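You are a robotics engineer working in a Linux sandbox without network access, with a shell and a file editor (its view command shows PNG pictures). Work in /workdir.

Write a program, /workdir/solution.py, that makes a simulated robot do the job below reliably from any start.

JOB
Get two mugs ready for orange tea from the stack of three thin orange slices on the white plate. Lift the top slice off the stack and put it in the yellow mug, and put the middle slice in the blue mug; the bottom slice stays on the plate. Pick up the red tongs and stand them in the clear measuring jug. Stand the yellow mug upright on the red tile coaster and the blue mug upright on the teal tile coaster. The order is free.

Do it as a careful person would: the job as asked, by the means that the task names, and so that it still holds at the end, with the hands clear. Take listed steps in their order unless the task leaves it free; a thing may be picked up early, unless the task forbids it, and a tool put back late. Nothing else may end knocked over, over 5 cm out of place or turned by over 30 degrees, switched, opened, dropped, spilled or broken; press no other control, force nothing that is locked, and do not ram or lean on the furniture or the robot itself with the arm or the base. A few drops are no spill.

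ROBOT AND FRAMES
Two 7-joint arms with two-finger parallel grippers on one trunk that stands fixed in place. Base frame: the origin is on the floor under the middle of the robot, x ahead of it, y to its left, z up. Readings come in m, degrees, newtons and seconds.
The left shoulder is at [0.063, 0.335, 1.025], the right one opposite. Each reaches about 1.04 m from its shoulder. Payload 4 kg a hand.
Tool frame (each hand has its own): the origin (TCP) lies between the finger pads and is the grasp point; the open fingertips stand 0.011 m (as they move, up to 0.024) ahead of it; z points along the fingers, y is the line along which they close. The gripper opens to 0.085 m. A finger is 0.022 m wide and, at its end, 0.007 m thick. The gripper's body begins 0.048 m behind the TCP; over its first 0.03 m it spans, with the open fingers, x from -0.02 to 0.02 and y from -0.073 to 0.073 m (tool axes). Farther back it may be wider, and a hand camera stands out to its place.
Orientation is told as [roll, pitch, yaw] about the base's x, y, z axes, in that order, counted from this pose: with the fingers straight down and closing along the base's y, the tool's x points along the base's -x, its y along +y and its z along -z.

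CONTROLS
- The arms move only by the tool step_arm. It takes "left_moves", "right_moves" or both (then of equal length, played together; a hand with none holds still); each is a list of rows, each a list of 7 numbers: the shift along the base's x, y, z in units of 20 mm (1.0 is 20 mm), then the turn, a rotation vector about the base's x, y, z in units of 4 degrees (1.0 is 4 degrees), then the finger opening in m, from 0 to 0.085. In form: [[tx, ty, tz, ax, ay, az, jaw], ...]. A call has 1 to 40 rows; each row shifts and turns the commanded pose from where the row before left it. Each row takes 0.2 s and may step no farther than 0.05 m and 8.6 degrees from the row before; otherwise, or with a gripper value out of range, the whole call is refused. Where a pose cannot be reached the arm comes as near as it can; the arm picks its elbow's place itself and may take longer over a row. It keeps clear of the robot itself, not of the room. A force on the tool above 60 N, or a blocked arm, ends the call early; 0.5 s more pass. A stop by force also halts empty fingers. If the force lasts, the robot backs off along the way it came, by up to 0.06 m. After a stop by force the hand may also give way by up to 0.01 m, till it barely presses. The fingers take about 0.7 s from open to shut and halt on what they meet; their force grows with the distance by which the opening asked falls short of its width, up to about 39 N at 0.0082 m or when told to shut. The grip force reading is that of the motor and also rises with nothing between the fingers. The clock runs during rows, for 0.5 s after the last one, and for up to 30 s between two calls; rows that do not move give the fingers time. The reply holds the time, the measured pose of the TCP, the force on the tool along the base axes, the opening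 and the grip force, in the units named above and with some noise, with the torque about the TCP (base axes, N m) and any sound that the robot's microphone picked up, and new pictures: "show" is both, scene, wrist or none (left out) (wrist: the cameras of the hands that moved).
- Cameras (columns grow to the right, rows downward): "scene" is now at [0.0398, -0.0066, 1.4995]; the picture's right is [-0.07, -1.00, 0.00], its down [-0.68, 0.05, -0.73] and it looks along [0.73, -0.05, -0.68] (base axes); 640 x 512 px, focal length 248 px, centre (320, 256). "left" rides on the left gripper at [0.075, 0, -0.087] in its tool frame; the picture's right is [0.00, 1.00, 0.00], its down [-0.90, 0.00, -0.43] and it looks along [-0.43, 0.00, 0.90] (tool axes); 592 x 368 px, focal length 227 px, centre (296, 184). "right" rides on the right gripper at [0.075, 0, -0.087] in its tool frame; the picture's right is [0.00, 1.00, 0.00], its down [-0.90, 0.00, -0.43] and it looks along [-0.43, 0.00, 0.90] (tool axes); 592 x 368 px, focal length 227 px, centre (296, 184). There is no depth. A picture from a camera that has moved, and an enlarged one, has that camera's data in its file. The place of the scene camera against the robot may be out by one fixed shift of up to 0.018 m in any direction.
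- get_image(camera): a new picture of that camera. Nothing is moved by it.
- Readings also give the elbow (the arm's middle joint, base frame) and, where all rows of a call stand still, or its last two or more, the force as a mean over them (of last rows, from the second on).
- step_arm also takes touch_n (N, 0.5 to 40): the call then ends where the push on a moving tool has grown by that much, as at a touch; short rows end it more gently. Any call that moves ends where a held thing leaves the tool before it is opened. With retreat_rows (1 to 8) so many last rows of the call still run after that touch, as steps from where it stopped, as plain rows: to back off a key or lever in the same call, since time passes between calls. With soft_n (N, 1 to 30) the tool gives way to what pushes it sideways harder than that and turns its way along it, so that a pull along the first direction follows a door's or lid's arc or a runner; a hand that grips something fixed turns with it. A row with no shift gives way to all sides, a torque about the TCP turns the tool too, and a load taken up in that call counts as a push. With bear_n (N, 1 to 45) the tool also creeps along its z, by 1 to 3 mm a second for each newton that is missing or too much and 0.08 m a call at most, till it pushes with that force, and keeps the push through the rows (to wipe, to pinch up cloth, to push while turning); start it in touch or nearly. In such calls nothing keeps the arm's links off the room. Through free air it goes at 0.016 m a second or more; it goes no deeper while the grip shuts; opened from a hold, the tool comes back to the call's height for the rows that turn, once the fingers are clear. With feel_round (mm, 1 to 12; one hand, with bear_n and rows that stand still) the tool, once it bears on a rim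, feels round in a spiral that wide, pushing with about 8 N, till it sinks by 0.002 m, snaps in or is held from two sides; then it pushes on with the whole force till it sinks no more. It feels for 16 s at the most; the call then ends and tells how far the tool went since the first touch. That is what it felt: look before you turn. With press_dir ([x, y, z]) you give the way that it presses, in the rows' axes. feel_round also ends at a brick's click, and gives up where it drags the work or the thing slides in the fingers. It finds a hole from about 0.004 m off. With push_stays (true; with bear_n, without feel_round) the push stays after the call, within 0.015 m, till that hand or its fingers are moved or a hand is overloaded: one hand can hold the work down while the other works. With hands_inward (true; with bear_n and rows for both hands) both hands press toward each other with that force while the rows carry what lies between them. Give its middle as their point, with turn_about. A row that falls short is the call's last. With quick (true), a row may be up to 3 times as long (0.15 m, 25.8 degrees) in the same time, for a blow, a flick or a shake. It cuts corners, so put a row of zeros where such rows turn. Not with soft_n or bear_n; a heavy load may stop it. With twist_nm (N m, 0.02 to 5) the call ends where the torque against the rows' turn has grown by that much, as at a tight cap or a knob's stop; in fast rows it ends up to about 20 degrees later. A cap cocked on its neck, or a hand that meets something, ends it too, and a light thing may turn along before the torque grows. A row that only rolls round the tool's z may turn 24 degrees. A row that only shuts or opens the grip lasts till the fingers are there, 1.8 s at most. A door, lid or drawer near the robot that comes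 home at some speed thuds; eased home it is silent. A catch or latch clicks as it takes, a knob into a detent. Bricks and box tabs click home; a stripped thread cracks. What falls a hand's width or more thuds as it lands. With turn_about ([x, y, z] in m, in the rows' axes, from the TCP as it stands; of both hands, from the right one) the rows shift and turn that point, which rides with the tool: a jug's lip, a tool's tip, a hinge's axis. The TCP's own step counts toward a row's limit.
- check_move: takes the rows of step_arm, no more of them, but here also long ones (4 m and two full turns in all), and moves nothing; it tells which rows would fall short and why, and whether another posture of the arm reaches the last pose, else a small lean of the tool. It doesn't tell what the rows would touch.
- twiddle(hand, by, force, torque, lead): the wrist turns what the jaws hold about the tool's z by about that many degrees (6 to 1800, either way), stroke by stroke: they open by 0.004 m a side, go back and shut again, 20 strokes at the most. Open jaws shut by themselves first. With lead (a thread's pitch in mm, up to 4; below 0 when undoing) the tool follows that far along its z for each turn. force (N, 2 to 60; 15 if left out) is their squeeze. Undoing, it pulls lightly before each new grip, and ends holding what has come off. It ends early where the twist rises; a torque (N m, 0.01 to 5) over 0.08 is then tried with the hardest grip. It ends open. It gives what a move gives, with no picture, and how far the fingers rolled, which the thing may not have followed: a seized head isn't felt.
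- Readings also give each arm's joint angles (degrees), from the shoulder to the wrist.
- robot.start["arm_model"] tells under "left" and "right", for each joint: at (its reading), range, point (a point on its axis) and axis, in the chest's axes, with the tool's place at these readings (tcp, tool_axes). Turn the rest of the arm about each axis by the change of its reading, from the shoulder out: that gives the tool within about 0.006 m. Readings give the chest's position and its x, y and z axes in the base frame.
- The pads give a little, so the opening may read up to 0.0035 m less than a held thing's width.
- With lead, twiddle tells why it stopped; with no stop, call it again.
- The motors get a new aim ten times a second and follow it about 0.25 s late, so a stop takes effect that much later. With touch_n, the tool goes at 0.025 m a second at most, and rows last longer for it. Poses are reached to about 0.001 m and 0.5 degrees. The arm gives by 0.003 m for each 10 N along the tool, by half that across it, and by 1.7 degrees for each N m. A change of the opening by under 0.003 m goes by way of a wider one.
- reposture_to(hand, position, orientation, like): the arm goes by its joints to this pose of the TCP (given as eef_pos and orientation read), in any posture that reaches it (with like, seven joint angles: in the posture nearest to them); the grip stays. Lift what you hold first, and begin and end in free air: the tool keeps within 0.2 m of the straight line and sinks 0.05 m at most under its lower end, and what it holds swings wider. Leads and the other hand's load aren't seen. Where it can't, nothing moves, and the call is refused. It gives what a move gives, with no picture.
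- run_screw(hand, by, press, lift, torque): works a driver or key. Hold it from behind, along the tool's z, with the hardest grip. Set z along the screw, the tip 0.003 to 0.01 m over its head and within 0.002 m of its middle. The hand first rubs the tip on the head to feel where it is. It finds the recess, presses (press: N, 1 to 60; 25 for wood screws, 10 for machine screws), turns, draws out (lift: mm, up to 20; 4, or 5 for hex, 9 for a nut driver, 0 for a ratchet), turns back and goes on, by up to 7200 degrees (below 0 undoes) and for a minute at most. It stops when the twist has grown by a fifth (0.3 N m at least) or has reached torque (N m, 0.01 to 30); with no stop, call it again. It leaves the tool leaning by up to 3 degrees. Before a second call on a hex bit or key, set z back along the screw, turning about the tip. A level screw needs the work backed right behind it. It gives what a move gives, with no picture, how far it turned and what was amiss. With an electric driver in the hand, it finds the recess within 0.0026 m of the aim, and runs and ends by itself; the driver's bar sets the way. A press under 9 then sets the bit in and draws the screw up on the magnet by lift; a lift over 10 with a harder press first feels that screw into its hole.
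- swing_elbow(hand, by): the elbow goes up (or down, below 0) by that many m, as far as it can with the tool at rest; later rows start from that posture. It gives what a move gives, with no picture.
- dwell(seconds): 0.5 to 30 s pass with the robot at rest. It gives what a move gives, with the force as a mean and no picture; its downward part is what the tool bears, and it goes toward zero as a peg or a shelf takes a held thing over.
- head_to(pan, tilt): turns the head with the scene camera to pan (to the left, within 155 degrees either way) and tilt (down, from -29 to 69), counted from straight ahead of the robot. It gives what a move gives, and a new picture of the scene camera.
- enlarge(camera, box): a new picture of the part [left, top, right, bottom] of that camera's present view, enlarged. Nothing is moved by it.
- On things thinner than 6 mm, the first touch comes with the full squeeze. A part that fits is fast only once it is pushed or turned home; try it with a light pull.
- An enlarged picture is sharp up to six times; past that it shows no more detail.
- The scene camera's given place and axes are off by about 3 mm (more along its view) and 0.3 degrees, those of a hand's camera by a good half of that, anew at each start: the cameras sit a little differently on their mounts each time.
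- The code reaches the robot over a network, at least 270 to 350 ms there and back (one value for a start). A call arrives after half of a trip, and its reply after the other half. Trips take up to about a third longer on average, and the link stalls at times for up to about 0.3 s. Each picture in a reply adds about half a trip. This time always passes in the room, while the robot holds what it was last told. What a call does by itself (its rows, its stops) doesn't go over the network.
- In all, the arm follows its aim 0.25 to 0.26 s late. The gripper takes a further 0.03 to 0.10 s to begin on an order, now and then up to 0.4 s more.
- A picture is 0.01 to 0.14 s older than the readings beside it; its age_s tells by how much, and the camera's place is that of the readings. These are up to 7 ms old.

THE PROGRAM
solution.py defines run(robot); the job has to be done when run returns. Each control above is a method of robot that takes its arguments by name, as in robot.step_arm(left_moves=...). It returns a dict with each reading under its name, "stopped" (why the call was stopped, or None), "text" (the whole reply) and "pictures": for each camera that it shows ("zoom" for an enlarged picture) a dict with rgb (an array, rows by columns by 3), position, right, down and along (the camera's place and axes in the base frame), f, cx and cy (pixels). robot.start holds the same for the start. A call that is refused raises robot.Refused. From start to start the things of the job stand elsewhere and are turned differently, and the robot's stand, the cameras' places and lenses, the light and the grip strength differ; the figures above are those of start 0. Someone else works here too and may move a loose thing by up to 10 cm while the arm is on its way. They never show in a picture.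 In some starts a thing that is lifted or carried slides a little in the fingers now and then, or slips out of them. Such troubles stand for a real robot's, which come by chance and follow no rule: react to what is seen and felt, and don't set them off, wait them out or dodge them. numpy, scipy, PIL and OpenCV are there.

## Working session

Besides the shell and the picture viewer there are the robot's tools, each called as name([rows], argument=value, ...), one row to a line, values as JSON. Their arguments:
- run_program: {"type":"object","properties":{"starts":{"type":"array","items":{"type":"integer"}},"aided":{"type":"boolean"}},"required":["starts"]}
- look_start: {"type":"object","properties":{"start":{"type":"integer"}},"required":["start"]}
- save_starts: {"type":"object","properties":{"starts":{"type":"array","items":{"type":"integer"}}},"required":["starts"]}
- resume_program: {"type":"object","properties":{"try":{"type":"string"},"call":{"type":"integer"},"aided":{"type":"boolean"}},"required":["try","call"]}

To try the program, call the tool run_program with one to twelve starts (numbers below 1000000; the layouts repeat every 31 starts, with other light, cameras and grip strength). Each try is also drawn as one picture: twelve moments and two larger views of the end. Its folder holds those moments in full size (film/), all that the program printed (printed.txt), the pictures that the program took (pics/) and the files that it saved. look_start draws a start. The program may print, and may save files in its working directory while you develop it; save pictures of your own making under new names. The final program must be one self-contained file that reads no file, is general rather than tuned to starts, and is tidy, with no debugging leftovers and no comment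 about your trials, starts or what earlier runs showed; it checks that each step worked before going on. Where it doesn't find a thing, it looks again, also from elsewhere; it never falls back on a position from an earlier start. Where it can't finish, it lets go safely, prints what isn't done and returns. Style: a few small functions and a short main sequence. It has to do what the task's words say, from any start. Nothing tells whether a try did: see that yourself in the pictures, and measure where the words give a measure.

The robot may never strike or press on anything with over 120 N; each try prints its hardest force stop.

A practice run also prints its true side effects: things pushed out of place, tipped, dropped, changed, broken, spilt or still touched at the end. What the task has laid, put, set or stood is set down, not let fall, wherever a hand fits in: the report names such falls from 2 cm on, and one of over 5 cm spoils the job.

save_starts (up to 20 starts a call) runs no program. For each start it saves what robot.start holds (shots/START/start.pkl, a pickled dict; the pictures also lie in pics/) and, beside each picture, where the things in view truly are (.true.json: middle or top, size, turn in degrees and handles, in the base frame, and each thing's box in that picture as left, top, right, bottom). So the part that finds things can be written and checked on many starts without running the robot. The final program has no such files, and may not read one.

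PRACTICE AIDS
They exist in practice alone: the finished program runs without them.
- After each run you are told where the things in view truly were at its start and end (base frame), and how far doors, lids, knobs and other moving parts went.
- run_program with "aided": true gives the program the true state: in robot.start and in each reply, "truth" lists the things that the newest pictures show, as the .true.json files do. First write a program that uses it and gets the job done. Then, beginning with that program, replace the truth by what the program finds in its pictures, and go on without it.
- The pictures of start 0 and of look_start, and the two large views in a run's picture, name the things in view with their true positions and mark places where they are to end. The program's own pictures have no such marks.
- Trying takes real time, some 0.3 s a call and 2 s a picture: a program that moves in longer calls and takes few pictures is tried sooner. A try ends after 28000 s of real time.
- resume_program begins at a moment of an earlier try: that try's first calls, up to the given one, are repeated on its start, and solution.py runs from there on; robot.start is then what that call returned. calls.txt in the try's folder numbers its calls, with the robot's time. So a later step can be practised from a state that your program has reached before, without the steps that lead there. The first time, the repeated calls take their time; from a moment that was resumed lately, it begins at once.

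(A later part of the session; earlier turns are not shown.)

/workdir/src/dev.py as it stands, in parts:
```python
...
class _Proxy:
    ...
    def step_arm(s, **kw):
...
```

```bash
cd /workdir; for s in 12 37 41 44; do echo "=========== $s"; n=$(grep -n "ERRAND the tongs" runs/010_start$s/log.txt | head -1 | cut -d: -f1); tail -n +$n runs/010_start$s/log.txt | grep -vE "F (tray|yellow|blue|red|teal|stack|stray|plate)|both|reposture|swing" | sed -E 's/ J \[[^]]*\]//; s/stopped in row ([0-9]+).*force on the tool changed.*/TOUCH \1/; s/ +/ /g' | cut -c1-150 | head -48; done
```

```text
=========== 12
ERRAND the tongs in the jug
 PLAN left 2.04 [0.692 0.3 0.906] az-53 t25 xaz-53 0.2s
 PLAN right 235.70 [0.677 0.307 0.908] az51 t22 xaz129 0.3s
142 t420 l 21 [0.673 0.325 1.058] err [-1.3 1.3 -1.9] jaw 0.064 w 0.0642 g 0 F [-0 0 0] 
144 t423 l 1 look [0.673 0.325 1.058] err [-1.1 1.2 -1.6] jaw 0.064 w 0.0642 g 0 F [-0 -0 0] 
 F tongs [0.7196 0.2579 0.875 ] -53 m0.92 d[-1.9 -3.6 0.0] 0.2s
 PLAN left 2.06 [0.69 0.297 0.906] az-53 t25 xaz-53 0.2s
145 t427 l 15 touch [0.673 0.32 0.991] err [-0.2 1.2 -0.1] jaw 0.064 w 0.0642 g 0 F [1 0 0] 
146 t428 l 1 look [0.673 0.32 0.991] err [-0.2 1.1 0.2] jaw 0.064 w 0.0642 g 0 F [0 0 0] 
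 F tongs [0.7182 0.2601 0.875 ] -53 m0.93 d[-1.4 2.2 0.0] 0.2s
 PLAN left 2.05 [0.689 0.299 0.906] az-53 t25 xaz-53 0.3s
147 t431 l 5 [0.688 0.3 0.939] err [-0.8 0.5 -1.6] jaw 0.064 w 0.0642 g 0 F [0 -0 -0] 
148 t434 l 8 touch [0.689 0.3 0.907] err [-0.3 0.9 -0.1] jaw 0.064 w 0.0642 g 0 F [0 -1 -0] 
149 t437 l 5 [0.69 0.3 0.909] err [0.3 1.0 1.7] jaw 0.014 w 0.0155 g 6 F [0 0 3] 
 T tongs [0.72, 0.259, 0.89] yaw -59.0 tilt 0 [0.875, 0.905] tool [37.7 0.5 38.9]
150 t438 l 2 [0.689 0.3 0.909] err [-0.2 0.9 1.7] jaw 0.000 w 0.0133 g 24 F [0 -0 2] 
 T tongs [0.718, 0.258, 0.89] yaw -60.0 tilt 0 [0.875, 0.905] tool [37.5 2.3 38.8]
151 t440 l 6 [0.689 0.299 0.948] err [-0.5 0.5 0.3] jaw 0.000 w 0.0133 g 24 F [-1 0 -1] 
 T tongs [0.718, 0.258, 0.929] yaw -60.0 tilt 0 [0.913, 0.944] tool [37.6 1.8 38.3]
 PLACE [0.443 0.303 1.049] az60 t82 xaz-120 0.0s
152 t445 l 20 [0.491 0.176 1.158] err [-1.0 -0.6 -0.2] jaw 0.000 w 0.0133 g 25 F [0 -0 -2] 
 T tongs [0.504, 0.189, 1.107] yaw -60.0 tilt 87 [0.971, 1.243] tool [37.2 2.3 39.5]
153 t446 l 1 look [0.491 0.175 1.158] err [-1.2 -1.0 -0.6] jaw 0.000 w 0.0133 g 24 F [-0 0 -1] 
 F jug [0.4755 0.3535 0.875 ] 81 m0.18 d[2.0 -2.5 0.0] 0.1s
 F jug [0.4755 0.3535 0.875 ] 81 m0.18 d[2.0 -2.5 0.0] 0.1s
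 PLACE [0.443 0.303 1.049] az60 t82 xaz-120 0.0s
154 t450 l 12 [0.443 0.304 1.213] err [-0.1 0.7 -1.2] jaw 0.000 w 0.0138 g 24 F [1 -1 -0] 
 T tongs [0.456, 0.331, 1.163] yaw 87.0 tilt 104 [1.027, 1.299] tool [45.6 2.5 36.6]
 T measuring jug [0.433, 0.368, 0.957] yaw -107.0 tilt 14 [0.869, 1.046] dist 0.26
155 t0 enlarge None 
 F jug [0.576 0.2445 0.875 ] 72 m0.16 d[102.5 -111.5 0.0] 0.1s
156 t455 l 38 touch [0.442 0.304 1.151] err [-0.8 0.9 120.7] jaw 0.000 w 0.0138 g 25 F [1 0 -1] TOUCH 15
 T tongs [0.455, 0.33, 1.101] yaw 88.0 tilt 104 [0.965, 1.237] tool [45.8 2.0 35.9]
 T measuring jug [0.414, 0.377, 0.947] yaw -111.0 tilt 0 [0.875, 1.02] dist 0.22
157 t457 l 6 [0.442 0.303 1.213] err [-0.7 -0.0 -1.1] jaw 0.000 w 0.0138 g 25 F [0 -0 -1] 
 T tongs [0.456, 0.33, 1.163] yaw 87.0 tilt 104 [1.027, 1.299] tool [45.7 1.8 36.7]
TROUBLE the tongs do not come down on the jug's floor
158 t463 l 27 [0.689 0.299 0.945] err [0.1 -0.0 -0.8] jaw 0.000 w 0.0138 g 24 F [0 -0 -1] 
 T tongs [0.722, 0.253, 0.927] yaw -60.0 tilt 1 [0.91, 0.944] tool [43.9 1.7 40.1]
159 t467 l 18 touch [0.688 0.299 0.907] err [-0.6 0.3 10.7] jaw 0.000 w 0.0138 g 25 F [0 1 1] TOUCH 16
 T tongs [0.721, 0.253, 0.89] yaw -60.0 tilt 0 [0.875, 0.905] tool [43.8 1.9 40.3]
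160 t469 l 2 [0.688 0.3 0.907] err [-0.5 0.2 -0.4] jaw 0.085 w 0.0851 g 0 F [0 -0 0] 
 T tongs [0.735, 0.263, 0.89] yaw -52.0 tilt 0 [0.875, 0.905] tool [45.2 -15.5 40.0]
161 t473 l 14 [0.654 0.343 1.024] err [-0.2 -0.8 -0.3] jaw 0.085 w 0.0851 g 0 F [-0 0 -0] 
162 t474 l 4 [0.653 0.343 1.06 ] err [-0.6 -0.8 0.5] jaw 0.085 w 0.0851 g 0 F [-0 -1 1] 
163 t479 l 21 [0.501 0.85 1.218] err [1.2 -0.3 -1.8] jaw 0.085 w 0.0851 g 0 F [-0 1 1] 
END False
SURVEY {'thorough': True}
=========== 37
ERRAND the tongs in the jug
 PLAN left 2.98 [0.715 0.256 0.906] az-4 t25 xaz-4 0.2s
 PLAN right 138.69 [0.679 0.254 0.908] az13 t37 xaz-12 0.2s
142 t420 l 21 [0.685 0.259 1.061] err [-0.4 0.9 0.6] jaw 0.078 w 0.0782 g 0 F [0 -1 0] 
144 t422 l 1 look [0.685 0.259 1.061] err [-0.4 1.0 0.9] jaw 0.078 w 0.0782 g 0 F [0 0 1] 
 F tongs [0.7505 0.2531 0.875 ] 177 m0.87 d[1.9 -0.5 0.0] 0.2s
 PLAN left 3.05 [0.717 0.255 0.906] az-3 t25 xaz-3 0.3s
145 t428 l 16 touch [0.688 0.255 0.989] err [0.8 -0.1 0.3] jaw 0.078 w 0.0782 g 0 F [-0 -0 -0] 
146 t429 l 1 look [0.688 0.255 0.989] err [0.8 -0.2 0.5] jaw 0.078 w 0.0782 g 0 F [1 0 0] 
 F tongs [0.7478 0.2541 0.875 ] 178 m0.88 d[-2.7 1.0 0.0] 0.3s
 PLAN left 3.04 [0.714 0.255 0.906] az-2 t25 xaz-2 0.3s
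147 t432 l 5 [0.715 0.255 0.941] err [0.7 -0.2 0.4] jaw 0.078 w 0.0782 g 0 F [1 -1 0] 
148 t434 l 9 touch [0.714 0.255 0.906] err [0.5 -0.5 0.4] jaw 0.078 w 0.0782 g 0 F [-1 0 0] 
149 t438 l 5 [0.714 0.255 0.907] err [0.2 -0.7 1.8] jaw 0.014 w 0.0127 g 3 F [-1 -1 2] 
 T tongs [0.751, 0.254, 0.89] yaw 170.0 tilt 0 [0.875, 0.905] tool [26.6 -0.6 31.6]
150 t439 l 2 [0.713 0.255 0.907] err [0.1 -0.7 1.7] jaw 0.000 w 0.0108 g 22 F [1 -0 3] 
151 t441 l 6 [0.714 0.255 0.946] err [0.7 -0.9 0.2] jaw 0.000 w 0.0108 g 22 F [-0 0 -0] 
 T tongs [0.751, 0.255, 0.928] yaw 170.0 tilt 0 [0.913, 0.944] tool [26.1 -1.8 31.6]
 PLACE [0.518 0.125 1.06 ] az-90 t48 xaz90 0.0s
152 t445 l 15 [0.638 0.072 1.142] err [0.4 -0.4 0.9] jaw 0.000 w 0.0108 g 21 F [-0 0 -1] 
 T tongs [0.65, 0.076, 1.096] yaw -144.0 tilt 55 [0.979, 1.213] tool [29.5 -2.1 37.7]
153 t446 l 1 look [0.638 0.072 1.142] err [0.3 -0.3 0.9] jaw 0.000 w 0.0108 g 22 F [-1 0 -2] 
 F jug [0.5185 0.1505 0.875 ] -99 m0.25 d[0.5 1.0 0.0] 0.1s
 F jug [0.5185 0.1505 0.875 ] -99 m0.25 d[0.5 1.0 0.0] 0.1s
 PLACE [0.512 0.126 1.06 ] az-105 t48 xaz75 0.0s
154 t451 l 10 [0.513 0.126 1.225] err [1.2 0.1 -0.1] jaw 0.000 w 0.0108 g 22 F [-0 1 -1] 
 T tongs [0.509, 0.118, 1.178] yaw -132.0 tilt 74 [1.043, 1.313] tool [29.6 -1.7 37.8]
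 T measuring jug [0.484, 0.134, 0.957] yaw -77.0 tilt 15 [0.867, 1.047] dist 0.27
155 t0 enlarge None 
 F jug [0.591 0.23 0.875] 138 m0.12 d[73.0 80.5 0.0] 0.1s
156 t453 l 38 touch [0.513 0.125 1.221] err [2.2 -0.3 180.5] jaw 0.000 w 0.0108 g 22 F [0 0 -1] TOUCH 3
 T tongs [0.51, 0.119, 1.174] yaw -131.0 tilt 72 [1.04, 1.308] tool [30.5 -0.9 36.5]
 T measuring jug [0.482, 0.135, 0.954] yaw -76.0 tilt 10 [0.869, 1.039] dist 0.27
157 t454 l 2 [0.511 0.125 1.225] err [-0.6 -0.1 -0.0] jaw 0.000 w 0.0108 g 22 F [-1 -0 -1] 
 T tongs [0.508, 0.119, 1.178] yaw -132.0 tilt 72 [1.044, 1.313] tool [30.8 -1.4 36.7]
 T measuring jug [0.496, 0.141, 0.947] yaw -75.0 tilt 0 [0.875, 1.02] dist 0.28
TROUBLE the tongs do not come down on the jug's floor
158 t460 l 24 [0.712 0.255 0.946] err [-1.5 -0.8 0.6] jaw 0.000 w 0.0102 g 21 F [0 0 -1] 
 T tongs [0.762, 0.254, 0.92] yaw 170.0 tilt 3 [0.899, 0.941] tool [33.8 -1.5 44.8]
159 t463 l 18 touch [0.714 0.256 0.915] err [-1.8 -0.7 19.5] jaw 0.000 w 0.0102 g 21 F [0 -0 -0] TOUCH 13
 T tongs [0.764, 0.255, 0.89] yaw 170.0 tilt 1 [0.875, 0.905] tool [35.0 -1.7 43.8]
160 t465 l 2 [0.714 0.256 0.915] err [0.0 0.0 0.3] jaw 0.085 w 0.0852 g 0 F [-0 -0 -2] 
 T tongs [0.759, 0.239, 0.89] yaw 177.0 tilt 0 [0.875, 0.905] tool [31.0 14.4 42.3]
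161 t469 l 14 [0.659 0.259 1.033] err [0.7 0.0 0.6] jaw 0.085 w 0.0852 g 0 F [1 0 0] 
162 t470 l 3 [0.659 0.258 1.061] err [0.6 -0.2 0.6] jaw 0.085 w 0.0852 g 0 F [0 -0 -0] 
163 t476 l 23 [0.501 0.85 1.22 ] err [1.1 -0.1 -0.4] jaw 0.085 w 0.0852 g 0 F [0 0 0] 
END False
SURVEY {'thorough': True}
=========== 41
ERRAND the tongs in the jug
 PLAN left 2.00 [0.697 0.173 0.906] az-47 t25 xaz-47 0.2s
 PLAN right 88.81 [0.678 0.18 0.908] az29 t22 xaz131 0.2s
118 t330 l 21 [0.676 0.194 1.061] err [-0.9 -0.6 1.0] jaw 0.064 w 0.0645 g 0 F [-1 0 1] 
120 t332 l 1 look [0.676 0.194 1.061] err [-0.9 -0.1 1.1] jaw 0.064 w 0.0645 g 0 F [-0 1 -0] 
 F tongs [0.7314 0.1348 0.875 ] -48 m0.88 d[1.7 -1.9 0.0] 0.2s
 PLAN left 2.03 [0.698 0.171 0.906] az-48 t25 xaz-48 0.3s
121 t338 l 16 touch [0.679 0.192 0.989] err [-0.7 -0.5 0.7] jaw 0.064 w 0.0645 g 0 F [-0 0 0] 
122 t339 l 1 look [0.679 0.192 0.989] err [-0.7 -0.5 1.2] jaw 0.064 w 0.0645 g 0 F [-1 -0 -1] 
 F tongs [0.73 0.1364 0.875 ] -47 m0.90 d[-1.3 1.6 0.0] 0.1s
 PLAN left 2.01 [0.697 0.172 0.906] az-47 t25 xaz-47 0.2s
123 t341 l 5 [0.696 0.171 0.941] err [-0.6 -1.1 0.3] jaw 0.064 w 0.0645 g 0 F [0 0 -0] 
124 t344 l 9 touch [0.698 0.172 0.906] err [-0.1 -1.2 0.7] jaw 0.064 w 0.0645 g 0 F [0 1 0] 
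125 t347 l 5 [0.697 0.172 0.908] err [-0.3 -1.4 1.9] jaw 0.014 w 0.0152 g 6 F [-0 0 4] 
 T tongs [0.729, 0.137, 0.89] yaw -54.0 tilt 0 [0.875, 0.905] tool [35.5 0.4 35.8]
126 t348 l 2 [0.697 0.172 0.908] err [-0.2 -1.2 2.0] jaw 0.000 w 0.0129 g 40 F [0 -2 2] 
127 t351 l 6 [0.697 0.172 0.946] err [-0.4 -1.6 0.7] jaw 0.000 w 0.0129 g 40 F [-1 0 -1] 
 T tongs [0.728, 0.136, 0.929] yaw -55.0 tilt 0 [0.913, 0.944] tool [35.6 1.6 35.6]
 PLACE [0.509 0.27 1.06 ] az60 t48 xaz-120 0.0s
128 t354 l 14 [0.628 0.227 1.166] err [0.4 -0.6 0.5] jaw 0.000 w 0.0129 g 41 F [-0 -0 -0] 
 T tongs [0.647, 0.202, 1.122] yaw -63.0 tilt 52 [1.005, 1.238] tool [21.6 1.8 49.1]
129 t356 l 1 look [0.628 0.227 1.165] err [0.4 -0.5 0.3] jaw 0.000 w 0.0129 g 40 F [-1 0 -2] 
 F jug [0.498 0.2465 0.875 ] 135 m0.29 d[1.5 -2.0 0.0] 0.1s
 PLACE [0.51 0.268 1.06 ] az60 t48 xaz-120 0.0s
130 t360 l 14 [0.51 0.267 1.225] err [-0.2 -1.1 -0.1] jaw 0.000 w 0.0129 g 41 F [-0 0 -1] 
 T tongs [0.52, 0.288, 1.177] yaw 79.0 tilt 112 [1.044, 1.309] tool [20.6 2.2 49.5]
131 t0 enlarge None 
 F jug [0.4905 0.2535 0.875 ] 66 m0.36 d[-7.5 7.0 0.0] 0.2s
132 t366 l 38 touch [0.511 0.267 1.128] err [0.2 -2.0 87.1] jaw 0.000 w 0.0129 g 41 F [-0 -1 -2] TOUCH 21
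 T tongs [0.52, 0.288, 1.079] yaw 80.0 tilt 112 [0.947, 1.211] tool [21.0 2.3 49.5]
 T measuring jug [0.5, 0.263, 0.947] yaw 71.0 tilt 0 [0.875, 1.02] tool [140.3 6.7 114.3]
133 t368 l 8 [0.509 0.268 1.226] err [-1.1 0.1 1.1] jaw 0.000 w 0.0129 g 41 F [0 0 -1] 
 T tongs [0.519, 0.289, 1.178] yaw 79.0 tilt 112 [1.046, 1.31] tool [20.8 2.1 49.5]
TROUBLE the tongs do not come down on the jug's floor
134 t374 l 26 [0.697 0.171 0.949] err [-0.4 -1.5 3.1] jaw 0.000 w 0.0129 g 40 F [0 0 2] 
 T tongs [0.728, 0.134, 0.932] yaw -55.0 tilt 18 [0.875, 0.988] tool [36.1 1.9 36.3]
135 t376 l 19 touch [0.696 0.171 0.948] err [-0.9 -3.1 54.7] jaw 0.000 w 0.0129 g 41 F [1 0 0] TOUCH 3
 T tongs [0.728, 0.134, 0.93] yaw -55.0 tilt 18 [0.875, 0.986] tool [36.3 1.4 36.5]
136 t378 l 2 [0.697 0.172 0.948] err [0.4 0.7 0.4] jaw 0.085 w 0.0852 g 0 F [0 0 -1] 
 T tongs [0.733, 0.153, 0.89] yaw -48.0 tilt 0 [0.875, 0.905] tool [10.4 -14.0 68.5]
137 t382 l 14 [0.659 0.212 1.065] err [-0.1 0.4 -0.0] jaw 0.085 w 0.0852 g 0 F [0 0 -0] 
138 t382 l 1 [0.659 0.212 1.065] err [-0.1 0.3 -0.3] jaw 0.085 w 0.0852 g 0 F [-1 -0 -1] 
139 t388 l 25 [0.501 0.851 1.219] err [0.7 0.6 -1.3] jaw 0.085 w 0.0852 g 0 F [-0 0 0] 
END False
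SURVEY {'thorough': True}
 F jug [0.493 0.2465 0.875 ] 72 m0.88 d[-5.0 0.0 0.0] 1.0s
 F tongs [0.7238 0.1433 0.875 ] -48 m0.97 d[-6.3 7.0 0.0] 0.2s
ERRAND the tongs in the jug
=========== 44
ERRAND the tongs in the jug
 PLAN left 2.95 [0.641 0.293 0.908] az-89 t27 xaz-65 0.2s
 PLAN right 88.49 [0.666 0.201 0.907] az97 t47 xaz124 0.2s
117 t345 l 20 [0.641 0.329 1.063] err [0.5 4.7 3.4] jaw 0.064 w 0.0647 g 0 F [-0 0 0] 
119 t348 l 1 look [0.641 0.329 1.064] err [0.4 4.8 3.6] jaw 0.064 w 0.0647 g 0 F [1 0 0] 
 F jug [0.491 0.2895 0.875 ] -144 m0.22 d[-1.5 0.5 0.0] 0.1s
 F jug [0.491 0.2895 0.875 ] -144 m0.22 d[-1.5 0.5 0.0] 0.1s
 F tongs [0.6567 0.2412 0.875 ] -70 m0.95 d[1.6 -3.5 0.0] 0.2s
 PLAN left 2.84 [0.642 0.289 0.908] az-89 t27 xaz-65 0.2s
120 t353 l 16 touch [0.642 0.316 0.986] err [0.5 0.3 -1.2] jaw 0.064 w 0.0647 g 0 F [-0 1 -0] 
121 t354 l 1 look [0.642 0.316 0.986] err [0.5 0.4 -0.9] jaw 0.064 w 0.0647 g 0 F [0 0 -0] 
 F tongs [0.6551 0.2438 0.875 ] -69 m0.95 d[-1.6 2.6 0.0] 0.2s
 PLAN left 2.95 [0.641 0.292 0.908] az-89 t27 xaz-65 0.2s
122 t357 l 5 [0.64 0.29 0.942] err [-0.7 -1.6 -0.7] jaw 0.064 w 0.0647 g 0 F [-0 0 0] 
 T tongs [0.614, 0.184, 0.89] yaw -68.0 tilt 0 [0.875, 0.905] tool [56.2 51.9 93.8]
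123 t359 l 8 touch [0.642 0.292 0.908] err [0.1 -0.7 -0.5] jaw 0.064 w 0.0647 g 0 F [1 0 -1] 
124 t362 l 5 [0.642 0.294 0.907] err [0.1 0.3 -1.1] jaw 0.014 w 0.0147 g 0 F [0 1 -0] 
125 t364 l 2 [0.642 0.294 0.906] err [0.0 0.4 -2.0] jaw 0.000 w 0.0001 g 22 F [-0 0 0] 
TROUBLE the tongs are not between the fingers
126 t366 l 2 [0.642 0.294 0.907] err [0.0 0.3 -1.9] jaw 0.085 w 0.0852 g 0 F [-1 1 0] 
127 t369 l 14 [0.64 0.352 1.023] err [-0.5 0.4 -1.4] jaw 0.085 w 0.0852 g 0 F [0 0 -1] 
128 t371 l 4 [0.639 0.352 1.059] err [-0.7 0.8 -1.0] jaw 0.085 w 0.0852 g 0 F [0 -1 0] 
129 t376 l 20 [0.501 0.848 1.22 ] err [0.8 -1.5 0.2] jaw 0.085 w 0.0852 g 0 F [-1 -0 0] 
END False
SURVEY {'thorough': True}
 F jug [0.4935 0.2885 0.875 ] -54 m0.87 d[1.0 -0.5 0.0] 1.1s
 F tongs [0.6462 0.2434 0.875 ] 52 m0.06 d[-8.9 -0.4 0.0] 0.2s
 F tongs [0.5995 0.1786 0.875 ] -68 m0.98 d[-55.6 -65.2 0.0] 0.3s
ERRAND the tongs in the jug
 PLAN left 3.21 [0.609 0.15 0.907] az88 t16 xaz-66 0.2s
 PLAN right 4.38 [0.608 0.144 0.908] az85 t28 xaz-62 0.2s
140 t420 l 21 [0.606 0.13 1.06 ] err [-1.9 0.4 -0.4] jaw 0.078 w 0.0784 g 0 F [-0 1 0] 
142 t422 l 1 look [0.607 0.13 1.06 ] err [-0.9 0.3 -0.4] jaw 0.078 w 0.0784 g 0 F [-0 0 -1] 
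 F jug [0.49 0.289 0.875] 66 m0.14 d[-3.5 0.5 0.0] 0.1s
 F jug [0.611 0.287 0.875] 57 m0.14 d[117.5 -1.5 0.0] 0.2s
 F tongs [0.5995 0.1804 0.875 ] -68 m0.95 d[0.0 1.8 0.0] 0.2s
 PLAN left 3.22 [0.609 0.151 0.907] az88 t16 xaz-66 0.3s
143 t427 l 15 touch [0.609 0.131 0.993] err [-0.2 0.1 -1.4] jaw 0.078 w 0.0784 g 0 F [0 -1 -0] 
144 t428 l 1 look [0.609 0.131 0.994] err [-0.2 0.1 -1.0] jaw 0.078 w 0.0784 g 0 F [-0 0 1] 
 F tongs [0.5992 0.1809 0.875 ] -68 m0.95 d[-0.4 0.5 0.0] 0.2s
 PLAN left 3.21 [0.608 0.152 0.907] az88 t16 xaz-66 0.2s
145 t431 l 5 [0.609 0.152 0.941] err [0.8 0.6 -1.3] jaw 0.078 w 0.0784 g 0 F [-0 0 0] 
146 t433 l 8 touch [0.608 0.152 0.908] err [0.7 0.5 -0.8] jaw 0.078 w 0.0784 g 0 F [0 -0 1] 
147 t436 l 5 [0.608 0.152 0.908] err [0.8 0.5 -0.3] jaw 0.014 w 0.0139 g 4 F [-2 -0 3] 
 T tongs [0.599, 0.179, 0.891] yaw -75.0 tilt 6 [0.872, 0.909] tool [-23.3 0.6 24.2]
148 t438 l 2 [0.609 0.151 0.908] err [1.5 0.2 -0.5] jaw 0.000 w 0.0112 g 30 F [0 0 -0] 
149 t441 l 6 [0.609 0.151 0.948] err [1.1 -0.4 0.1] jaw 0.000 w 0.0112 g 30 F [0 1 -1] 
 T tongs [0.598, 0.178, 0.931] yaw -75.0 tilt 6 [0.911, 0.95] tool [-23.8 1.8 24.3]
```

```bash
cd /workdir; python3 lg.py 010_start46 0 95 | grep -vE "F (tray|yellow|blue|red|teal|plate|jug|tongs)|reposture|swing" | cut -c1-170 | head -150
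```

```text
 T orange slice [0.56, -0.332, 0.9] yaw 90.0 tilt 0 [0.896, 0.904]
 T mug [0.532, 0.154, 0.92] yaw -7.0 tilt 0 [0.875, 0.965]
 T orange slice [0.56, -0.332, 0.892] yaw 90.0 tilt 0 [0.888, 0.896]
 T mug [0.446, -0.081, 0.92] yaw -87.0 tilt 0 [0.875, 0.965]
 T tongs [0.718, 0.426, 0.89] yaw 107.0 tilt 0 [0.875, 0.905]
 T measuring jug [0.517, 0.408, 0.947] yaw -71.0 tilt 0 [0.875, 1.02]
 T tile coaster [0.77, 0.092, 0.879] yaw -48.0 tilt 0 [0.875, 0.883]
 T tile coaster [0.857, -0.055, 0.879] yaw -162.0 tilt 0 [0.875, 0.883]
 T fruit plate [0.577, -0.302, 0.884] yaw 90.0 tilt 0 [0.875, 0.892]
 T orange slice [0.56, -0.332, 0.884] yaw 90.0 tilt 0 [0.88, 0.888]
ERRAND a slice in the yellow mug
 PLAN left 32.02 [ 0.558 -0.331 0.92 ] az-60 t30 xaz-60 0.4s
 PLAN right 0.48 [ 0.559 -0.333 0.917] az0 t0 xaz45 0.4s
8 t42 r 18 [ 0.506 -0.386 1.061] err [-0.4 -0.1 1.4] jaw 0.080 w 0.0805 g 0 F [-0 0 -0]
10 t45 r 1 look [ 0.506 -0.386 1.062] err [-0.2 -0.4 1.5] jaw 0.080 w 0.0805 g 0 F [0 -0 -0]
 F stack [ 0.56 -0.3325 0.904 ] 0 m0.97 d[1.0 0.5 0.0] 0.0s
 PLAN right 0.48 [ 0.56 -0.332 0.917] az0 t0 xaz45 0.4s
11 t50 r 15 touch [ 0.508 -0.384 0.99 ] err [0.6 0.8 0.2] jaw 0.080 w 0.0805 g 0 F [-0 -1 -1]
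12 t51 r 1 look [ 0.508 -0.384 0.991] err [0.6 0.8 0.4] jaw 0.080 w 0.0805 g 0 F [-0 -0 -0]
 F stack [ 0.56 -0.333 0.904] 0 m0.95 d[0.0 -0.5 0.0] 0.0s
 PLAN right 0.48 [ 0.56 -0.333 0.917] az0 t0 xaz45 0.5s
13 t54 r 10 [ 0.56 -0.331 0.944] err [0.1 1.5 -0.6] jaw 0.000 w 0.0000 g 32 F [0 0 -0]
14 t57 r 25 touch [ 0.56 -0.334 0.927] err [0.3 0.6 29.5] jaw 0.000 w 0.0000 g 31 F [-0 -0 1] TOUCH r11
15 t59 r 2 [ 0.56 -0.334 0.936] err [-0.3 0.0 0.5] jaw 0.000 w 0.0000 g 32 F [1 -1 -0]
 TOP 0.0286 [ 0.5598 -0.3328]
16 t61 r 2 [ 0.56 -0.334 0.936] err [0.5 0.1 0.1] jaw 0.080 w 0.0799 g 0 F [1 -0 0]
17 t64 r 10 touch [ 0.559 -0.333 0.919] err [0.1 -0.4 -0.2] jaw 0.080 w 0.0799 g 0 F [0 -0 -0]
18 t65 r 3 touch [ 0.559 -0.332 0.917] err [-0.3 0.1 -0.1] jaw 0.080 w 0.0799 g 0 F [1 1 0]
19 t67 r 2 [ 0.559 -0.332 0.917] err [-0.2 0.1 0.4] jaw 0.052 w 0.0545 g 13 F [-1 -1 -0]
20 t69 r 5 [ 0.558 -0.332 0.942] err [-1.2 0.1 0.4] jaw 0.052 w 0.0545 g 13 F [-0 1 0]
 T orange slice [0.558, -0.332, 0.925] yaw 90.0 tilt 0 [0.921, 0.929] tool [-0.2 -0.5 17.1]
 PLACE [0.512 0.152 0.995] az45 t8 xaz45 0.0s
21 t74 r 21 [0.522 0.049 0.998] err [-0.2 0.7 -1.0] jaw 0.052 w 0.0545 g 13 F [1 -0 0]
 T orange slice [0.523, 0.05, 0.981] yaw 90.0 tilt 6 [0.973, 0.989] tool [-0.6 0.0 17.2]
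22 t75 r 1 look [0.522 0.049 0.998] err [0.0 0.5 -0.7] jaw 0.052 w 0.0545 g 13 F [0 -0 -0]
 PLACE [0.512 0.156 0.995] az45 t8 xaz45 0.0s
23 t78 r 7 [0.512 0.156 1.015] err [-0.5 0.1 -0.1] jaw 0.052 w 0.0545 g 14 F [-0 1 0]
 T orange slice [0.513, 0.158, 0.998] yaw 90.0 tilt 8 [0.988, 1.008] tool [0.1 -0.6 17.0]
24 t80 r 4 [0.512 0.157 0.995] err [0.1 1.3 0.0] jaw 0.052 w 0.0545 g 13 F [0 0 -0]
 T orange slice [0.514, 0.159, 0.978] yaw 90.0 tilt 8 [0.968, 0.987] tool [0.3 -0.2 17.1]
25 t81 r 1 look [0.512 0.157 0.995] err [0.1 1.3 0.3] jaw 0.052 w 0.0545 g 13 F [-1 -0 -0]
 V rim_match 0.42
26 t83 r 2 [0.512 0.157 0.995] err [0.1 1.3 0.2] jaw 0.080 w 0.0798 g 0 F [-0 0 0] heard: thud
 T orange slice [0.514, 0.156, 0.885] yaw 91.0 tilt 0 [0.881, 0.889] tool [-14.6 2.3 109.1]
27 t86 r 11 [0.468 0.112 1.069] err [-0.1 -0.1 -0.8] jaw 0.080 w 0.0798 g 0 F [0 0 0]
28 t87 r 1 look [0.468 0.112 1.069] err [0.0 0.0 -1.0] jaw 0.080 w 0.0797 g 0 F [-0 0 0]
 V ruddiness 0.79
29 t89 r 1 [0.468 0.112 1.069] err [0.0 0.0 -0.9] jaw 0.085 w 0.0854 g 0 F [0 -0 0]
30 t96 r 31 [ 0.5 -0.85 1.219] err [0.5 0.3 -1.1] jaw 0.085 w 0.0854 g 0 F [0 0 -1]
END True
ERRAND a slice in the blue mug
 PLAN left 31.99 [ 0.558 -0.33 0.912] az-60 t30 xaz-60 0.4s
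 PLAN right 0.50 [ 0.559 -0.332 0.909] az0 t0 xaz60 0.5s
38 t122 r 20 [ 0.521 -0.397 1.061] err [-0.1 0.8 1.2] jaw 0.080 w 0.0804 g 0 F [0 -0 1]
40 t125 r 1 look [ 0.521 -0.397 1.061] err [-0.2 0.3 1.2] jaw 0.080 w 0.0804 g 0 F [0 0 -0]
 F stack [ 0.5595 -0.333 0.896 ] 0 m0.96 d[0.5 -0.5 0.0] 0.1s
 PLAN right 0.50 [ 0.56 -0.333 0.909] az0 t0 xaz60 0.8s
41 t131 r 17 touch [ 0.522 -0.398 0.984] err [-0.4 -0.1 1.0] jaw 0.080 w 0.0804 g 0 F [-0 0 0]
42 t132 r 1 look [ 0.522 -0.398 0.984] err [-0.4 0.0 1.3] jaw 0.080 w 0.0804 g 0 F [-0 0 -1]
 F stack [ 0.56 -0.333 0.896] 0 m0.97 d[0.5 0.0 0.0] 0.2s
 PLAN right 0.50 [ 0.56 -0.333 0.909] az0 t0 xaz60 0.8s
43 t136 r 11 [ 0.559 -0.333 0.945] err [-0.6 0.5 0.7] jaw 0.000 w 0.0003 g 28 F [0 -0 -0]
44 t140 r 25 touch [ 0.56 -0.333 0.92 ] err [-0.5 0.2 23.1] jaw 0.000 w 0.0003 g 28 F [1 -0 -0] TOUCH r15
45 t141 r 2 [ 0.56 -0.333 0.927] err [-0.3 0.8 -0.6] jaw 0.000 w 0.0003 g 28 F [-0 0 -1]
 TOP 0.0209 [ 0.5597 -0.3331]
46 t143 r 2 [ 0.56 -0.333 0.927] err [-0.2 0.7 -0.4] jaw 0.080 w 0.0811 g 0 F [0 -0 -0]
47 t146 r 9 touch [ 0.56 -0.334 0.912] err [-0.0 -0.1 -0.5] jaw 0.080 w 0.0811 g 0 F [-1 1 1]
48 t147 r 3 touch [ 0.56 -0.332 0.91 ] err [0.0 0.6 0.5] jaw 0.080 w 0.0811 g 0 F [0 -0 -0]
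49 t150 r 2 [ 0.56 -0.332 0.909] err [-0.1 0.6 0.0] jaw 0.052 w 0.0570 g 0 F [0 -0 -0]
50 t151 r 5 [ 0.559 -0.332 0.91 ] err [-0.5 0.5 -24.5] jaw 0.052 w 0.0522 g 1 F [-1 0 -0] J [-10 34 -15 87 9 61 53] stopped in row 1 (right hand): the held thing left the
TROUBLE the right arm fell short or was stopped: stopped in row 1 (right hand): the held thing left the tool
51 t152 r 2 [ 0.559 -0.333 0.91 ] err [0.1 -0.1 0.1] jaw 0.080 w 0.0804 g 0 F [-0 -0 1]
52 t156 r 12 [ 0.522 -0.398 0.984] err [0.8 -0.9 -0.3] jaw 0.080 w 0.0804 g 0 F [0 -1 -1]
 PLACE [ 0.445 -0.065 0.991] az0 t0 xaz60 0.0s
53 t159 r 11 [ 0.409 -0.132 1.064] err [1.8 -1.9 -2.1] jaw 0.080 w 0.0804 g 0 F [-1 0 0]
54 t160 r 1 look [ 0.409 -0.132 1.064] err [1.9 -2.1 -2.2] jaw 0.080 w 0.0804 g 0 F [1 0 0]
 V ruddiness -0.04
55 t161 r 1 [ 0.409 -0.132 1.064] err [1.9 -2.2 -2.2] jaw 0.085 w 0.0853 g 0 F [1 -1 -0]
56 t167 r 21 [ 0.5 -0.852 1.219] err [0.0 -2.2 -0.8] jaw 0.085 w 0.0853 g 0 F [-0 -1 0]
END False
ERRAND a slice in the blue mug
 PLAN left 31.99 [ 0.558 -0.33 0.912] az-60 t30 xaz-60 0.5s
 PLAN right 0.51 [ 0.559 -0.332 0.909] az0 t0 xaz-45 0.6s
67 t207 r 17 [ 0.505 -0.278 1.06 ] err [-0.6 1.2 -0.2] jaw 0.080 w 0.0804 g 0 F [0 0 -1]
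69 t210 r 1 look [ 0.505 -0.279 1.06 ] err [-0.7 0.8 0.0] jaw 0.080 w 0.0804 g 0 F [-0 -1 0]
 F stack [ 0.56 -0.332 0.896] 0 m0.88 d[1.0 0.5 0.0] 0.0s
 PLAN right 0.51 [ 0.56 -0.332 0.909] az0 t0 xaz-45 0.5s
70 t215 r 17 touch [ 0.508 -0.28 0.983] err [0.5 -0.1 -0.5] jaw 0.080 w 0.0804 g 0 F [-0 -0 -0]
71 t216 r 1 look [ 0.508 -0.28 0.983] err [0.5 -0.1 -0.4] jaw 0.080 w 0.0804 g 0 F [-1 0 -0]
 F stack [ 0.5595 -0.3315 0.896 ] 0 m0.90 d[-0.5 0.5 0.0] 0.0s
 PLAN right 0.51 [ 0.559 -0.331 0.909] az0 t0 xaz-45 0.5s
72 t220 r 10 [ 0.56 -0.332 0.943] err [0.2 -0.6 -1.4] jaw 0.000 w 0.0000 g 33 F [0 -0 1]
73 t223 r 24 touch [ 0.56 -0.332 0.92 ] err [0.2 -1.4 20.8] jaw 0.000 w 0.0000 g 33 F [-1 -0 0] TOUCH r14
74 t224 r 2 [ 0.561 -0.332 0.928] err [0.8 -0.1 0.1] jaw 0.000 w 0.0000 g 33 F [0 0 -0]
 TOP 0.0207 [ 0.5601 -0.3317]
75 t226 r 2 [ 0.561 -0.332 0.928] err [0.7 -0.1 0.0] jaw 0.080 w 0.0809 g 0 F [0 0 -0]
76 t229 r 9 touch [ 0.559 -0.332 0.912] err [-0.4 0.1 0.1] jaw 0.080 w 0.0809 g 0 F [-1 0 0]
77 t230 r 3 touch [ 0.561 -0.331 0.908] err [0.3 0.4 -0.6] jaw 0.080 w 0.0809 g 0 F [-0 -1 -0]
78 t233 r 2 [ 0.561 -0.331 0.908] err [0.4 0.4 -0.1] jaw 0.052 w 0.0547 g 11 F [-0 -1 1]
79 t234 r 5 [ 0.56 -0.331 0.933] err [-0.7 0.6 -0.3] jaw 0.052 w 0.0547 g 10 F [-0 -1 -0]
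 T orange slice [0.559, -0.331, 0.917] yaw 90.0 tilt 0 [0.913, 0.921] tool [-0.6 0.5 16.2]
 PLACE [ 0.446 -0.065 0.991] az0 t0 xaz-45 0.0s
80 t239 r 16 [ 0.546 -0.021 1.01 ] err [-0.4 0.1 -1.0] jaw 0.052 w 0.0547 g 10 F [0 -0 0]
 T orange slice [0.546, -0.021, 0.993] yaw 90.0 tilt 0 [0.989, 0.997] tool [-0.4 -0.2 16.8]
81 t240 r 1 look [ 0.546 -0.022 1.01 ] err [-0.3 -0.2 -0.8] jaw 0.052 w 0.0547 g 10 F [0 0 -0]
 PLACE [ 0.446 -0.065 0.991] az0 t0 xaz-45 0.0s
82 t243 r 7 [ 0.445 -0.064 1.01 ] err [-0.6 0.5 -0.4] jaw 0.052 w 0.0547 g 10 F [-0 0 -0]
 T orange slice [0.445, -0.064, 0.994] yaw 90.0 tilt 0 [0.99, 0.998] tool [-0.3 -0.3 16.4]
83 t245 r 4 [ 0.445 -0.065 0.991] err [-0.1 -0.1 0.2] jaw 0.052 w 0.0547 g 11 F [0 -0 0]
 T orange slice [0.445, -0.065, 0.975] yaw 90.0 tilt 0 [0.971, 0.979] tool [-0.4 0.3 16.0]
84 t246 r 1 look [ 0.446 -0.065 0.991] err [0.0 -0.1 0.5] jaw 0.052 w 0.0547 g 10 F [-1 0 -0]
 V rim_match 0.37
85 t247 r 2 [ 0.446 -0.065 0.991] err [0.0 -0.1 0.4] jaw 0.080 w 0.0803 g 0 F [0 0 0]
 T orange slice [0.446, -0.063, 0.885] yaw 94.0 tilt 0 [0.881, 0.889] tool [-1.5 -1.5 106.2]
86 t251 r 12 [ 0.393 -0.013 1.066] err [0.3 -0.6 0.5] jaw 0.080 w 0.0803 g 0 F [1 -0 -1]
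87 t252 r 1 look [ 0.393 -0.013 1.066] err [0.4 -0.8 0.3] jaw 0.080 w 0.0803 g 0 F [0 -1 -0]
 V ruddiness 0.74
88 t253 r 1 [ 0.393 -0.013 1.066] err [0.4 -0.8 0.3] jaw 0.085 w 0.0852 g 0 F [0 -1 0]
89 t259 r 24 [ 0.5 -0.849 1.221] err [0.2 1.4 1.1] jaw 0.085 w 0.0852 g 0 F [1 -0 0]
END True
ERRAND the blue mug on the teal coaster
 PLAN left 1.07 [ 0.446 -0.064 0.949] az-96 t45 xaz-96 0.1s
 PLAN right 1.03 [ 0.446 -0.064 0.945] az72 t35 xaz72 0.1s
```

```bash
cd /workdir; grep -c thud runs/0{08,09,10}_start*/log.txt | tr '\n' ' '; echo; ls runs/010_start46; sed -n 40,56p runs/010_start46/calls.txt | cut -c1-250; grep -hE "jaw 0.052" runs/0{07,08,09,10}_start*/log.txt | grep -E "^[0-9]+ t[0-9]+ [lr] 2 " | grep -oE "w 0\.[0-9]+ g [0-9]+" | sort | uniq -c | awk '{printf "%s:%s/%s ", $1,$3,$5}'; cat > solution.py <<'E'
def run(robot):
    print(robot.start["text"][:600])
E
```

```text
runs/008_start0/log.txt:0 runs/008_start10/log.txt:1 runs/008_start11/log.txt:0 runs/008_start14/log.txt:0 runs/008_start2/log.txt:0 runs/008_start3/log.txt:1 runs/008_start4/log.txt:0 runs/008_start5/log.txt:2 runs/008_start6/log.txt:2 runs/008_start7/log.txt:0 runs/008_start8/log.txt:1 runs/008_start9/log.txt:1 runs/009_start0/log.txt:0 runs/009_start1/log.txt:1 runs/009_start11/log.txt:0 runs/009_start12/log.txt:2 runs/009_start13/log.txt:2 runs/009_start14/log.txt:0 runs/009_start15/log.txt:2 runs/009_start16/log.txt:1 runs/009_start17/log.txt:1 runs/009_start18/log.txt:0 runs/009_start19/log.txt:0 runs/009_start4/log.txt:1 runs/010_start12/log.txt:0 runs/010_start14/log.txt:1 runs/010_start33/log.txt:0 runs/010_start34/log.txt:0 runs/010_start36/log.txt:2 runs/010_start37/log.txt:1 runs/010_start39/log.txt:0 runs/010_start41/log.txt:2 runs/010_start44/log.txt:1 runs/010_start46/log.txt:1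 runs/010_start7/log.txt:0 runs/010_start9/log.txt:1 
calls.txt
film
film.png
log.txt
pics
printed.txt
solution.py
40 125.2 s step_arm
41 130.6 s step_arm
42 131.6 s step_arm
43 136.0 s step_arm
44 139.8 s step_arm
45 141.0 s step_arm
46 143.1 s step_arm
47 145.8 s step_arm
48 147.3 s step_arm
49 149.7 s step_arm
50 150.7 s step_arm
51 152.2 s step_arm
52 155.5 s step_arm
53 158.7 s step_arm
54 159.8 s step_arm
55 161.2 s step_arm
56 166.6 s step_arm
1:0.0542/10 1:0.0543/9 2:0.0545/13 1:0.0545/9 1:0.0546/11 1:0.0546/13 2:0.0547/10 1:0.0547/11 1:0.0547/12 1:0.0549/10 1:0.0549/12 1:0.0550/12 1:0.0550/13 4:0.0551/10 2:0.0551/11 1:0.0551/12 1:0.0552/11 3:0.0552/12 1:0.0552/13 1:0.0552/9 1:0.0553/10 3:0.0553/11 1:0.0553/13 1:0.0553/7 1:0.0553/8 3:0.0553/9 1:0.0554/10 1:0.0554/11 1:0.0554/13 1:0.0554/7 1:0.0554/8 3:0.0554/9 3:0.0555/10 1:0.0555/11 2:0.0555/8 5:0.0556/10 1:0.0556/11 2:0.0556/8 2:0.0556/9 4:0.0557/10 1:0.0557/8 1:0.0557/9 1:0.0558/8 1:0.0558/9 1:0.0559/10 1:0.0559/7 1:0.0559/9 1:0.0560/10 3:0.0560/7 1:0.0560/8 1:0.0561/10 1:0.0562/9 1:0.0564/8 1:0.0570/0 
```

resume_program(try="010_start46", call=48, aided=true)

```text
start 46: the program ran to its end; ended at 144 s after 0 calls; force stops 0; side effects: none; picture: runs/011_start46/film.png
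truly, at the start (base frame, m): orange slice middle [0.56, -0.332, 0.9], turned 90.0 degrees; mug middle [0.532, 0.154, 0.92], turned -7.0 degrees; orange slice middle [0.56, -0.332, 0.892], turned 90.0 degrees; mug middle [0.446, -0.081, 0.92], turned -87.0 degrees; tongs middle [0.718, 0.426, 0.89], turned 107.0 degrees; measuring jug middle [0.517, 0.408, 0.947], turned -71.0 degrees; tile coaster middle [0.77, 0.092, 0.879], turned -48.0 degrees; tile coaster middle [0.857, -0.055, 0.879], turned -162.0 degrees; fruit plate middle [0.577, -0.302, 0.884], turned 90.0 degrees; orange slice middle [0.56, -0.332, 0.884], turned 90.0 degrees
truly, at the end (base frame, m): orange slice middle [0.514, 0.156, 0.885], turned 92.0 degrees; mug middle [0.532, 0.154, 0.92], turned -7.0 degrees; orange slice middle [0.56, -0.332, 0.892], turned 90.0 degrees; mug middle [0.446, -0.081, 0.92], turned -87.0 degrees; tongs middle [0.718, 0.426, 0.89], turned 107.0 degrees; measuring jug middle [0.517, 0.408, 0.947], turned -71.0 degrees; tile coaster middle [0.77, 0.092, 0.879], turned -48.0 degrees; tile coaster middle [0.857, -0.055, 0.879], turned -162.0 degrees; orange slice middle [0.56, -0.332, 0.884], turned 90.0 degrees; fruit plate middle [0.577, -0.302, 0.884], turned 90.0 degrees; repellent bottle middle [0.58, 0.735, 0.953], turned 16.0 degrees; candle jar lid middle [0.675, 0.72, 0.97], turned 90.0 degrees; hand gel bottle middle [0.585, 0.66, 0.975], turned -18.0 degrees; citronella candle jar middle [0.675, 0.72, 0.925], turned 90.0 degrees; tea tin lid middle [0.652, 0.64, 0.948], turned 90.0 degrees; cutlery top drawer middle [0.651, -0.522, 0.59], slid to 0.0 (shut 0.0, open 0.425)
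truly, parts that move: cutlery top drawer slides from 0 (shut) to 425 (open) mm: 0 at the start, 0 to 0 on the way, 0 at the end; plate drawer slides from 0 (shut) to 425 (open) mm: 0 at the start, 0 to 0 on the way, 0 at the end
clock: 143.3
left_eef_pos: [0.5009, 0.8501, 1.2209]
left_orientation: [-0.1, 54.8, -130.4]
left_force: [-0.2, -0.4, -0.2]
left_wrist_torque: [-0.01, -0.02, 0.01]
left_width: 0.085
left_gripper_force: 0.1
left_joint angles: [-52.8, 16.2, -4.1, 79.4, 2.6, 29.7, -1.8]
left_elbow: [0.1269, 0.423, 1.4258]
right_eef_pos: [0.5586, -0.3326, 0.9099]
right_orientation: [-0.1, 0.0, -120.0]
right_force: [-0.6, -0.4, 0.9]
right_wrist_torque: [0.01, -0.01, -0.02]
right_width: 0.0806
right_gripper_force: 0.0
right_joint angles: [-9.4, 33.9, -14.3, 87.1, 9.0, 60.2, 52.9]
right_elbow: [0.2902, -0.3718, 1.371]
```

```bash
cd /workdir; cat > solution.py <<'E'
def run(robot):
    def g(jaws):
        o = robot.step_arm(right_moves=[[0,0,0,0,0,0,j] for j in jaws])
        print(jaws, o["clock"], o["right_width"], o["right_gripper_force"], o["right_force"], o["stopped"], [l for l in o["text"].split("\n") if "heard" in l])
    g([0.052, 0.052])
    g([0.052, 0.052])
    g([0.052, 0.052])
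E
```

```text
(no output)
```

resume_program(try="010_start46", call=48)

```text
start 46: the program ran to its end; ended at 148 s after 3 calls; force stops 0; side effects: slice is still touched; picture: runs/012_start46/film.png
truly, at the start (base frame, m): orange slice middle [0.56, -0.332, 0.9], turned 90.0 degrees; mug middle [0.532, 0.154, 0.92], turned -7.0 degrees; orange slice middle [0.56, -0.332, 0.892], turned 90.0 degrees; mug middle [0.446, -0.081, 0.92], turned -87.0 degrees; tongs middle [0.718, 0.426, 0.89], turned 107.0 degrees; measuring jug middle [0.517, 0.408, 0.947], turned -71.0 degrees; tile coaster middle [0.77, 0.092, 0.879], turned -48.0 degrees; tile coaster middle [0.857, -0.055, 0.879], turned -162.0 degrees; fruit plate middle [0.577, -0.302, 0.884], turned 90.0 degrees; orange slice middle [0.56, -0.332, 0.884], turned 90.0 degrees
truly, at the end (base frame, m): mug middle [0.532, 0.154, 0.92], turned -7.0 degrees; orange slice middle [0.559, -0.332, 0.892], turned 90.0 degrees; mug middle [0.446, -0.081, 0.92], turned -87.0 degrees; tongs middle [0.718, 0.426, 0.89], turned 107.0 degrees; measuring jug middle [0.517, 0.408, 0.947], turned -71.0 degrees; tile coaster middle [0.77, 0.092, 0.879], turned -48.0 degrees; tile coaster middle [0.857, -0.055, 0.879], turned -162.0 degrees; orange slice middle [0.56, -0.332, 0.884], turned 90.0 degrees; fruit plate middle [0.577, -0.302, 0.884], turned 90.0 degrees; repellent bottle middle [0.58, 0.735, 0.953], turned 16.0 degrees; candle jar lid middle [0.675, 0.72, 0.97], turned 90.0 degrees; hand gel bottle middle [0.585, 0.66, 0.975], turned -18.0 degrees; citronella candle jar middle [0.675, 0.72, 0.925], turned 90.0 degrees; tea tin lid middle [0.652, 0.64, 0.948], turned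 90.0 degrees; cutlery top drawer middle [0.651, -0.522, 0.59], slid to 0.0 (shut 0.0, open 0.425); tea tin middle [0.652, 0.64, 0.914], turned 90.0 degrees
truly, parts that move: cutlery top drawer slides from 0 (shut) to 425 (open) mm: 0 at the start, 0 to 0 on the way, 0 at the end
[0.052, 0.052] 145.7 0.054 7.3 [-0.1, 0.0, 1.7] None []
[0.052, 0.052] 146.9 0.054 7.2 [0.4, -0.4, 3.0] None []
[0.052, 0.052] 148.2 0.054 6.7 [0.1, -0.4, 1.5] None []
```

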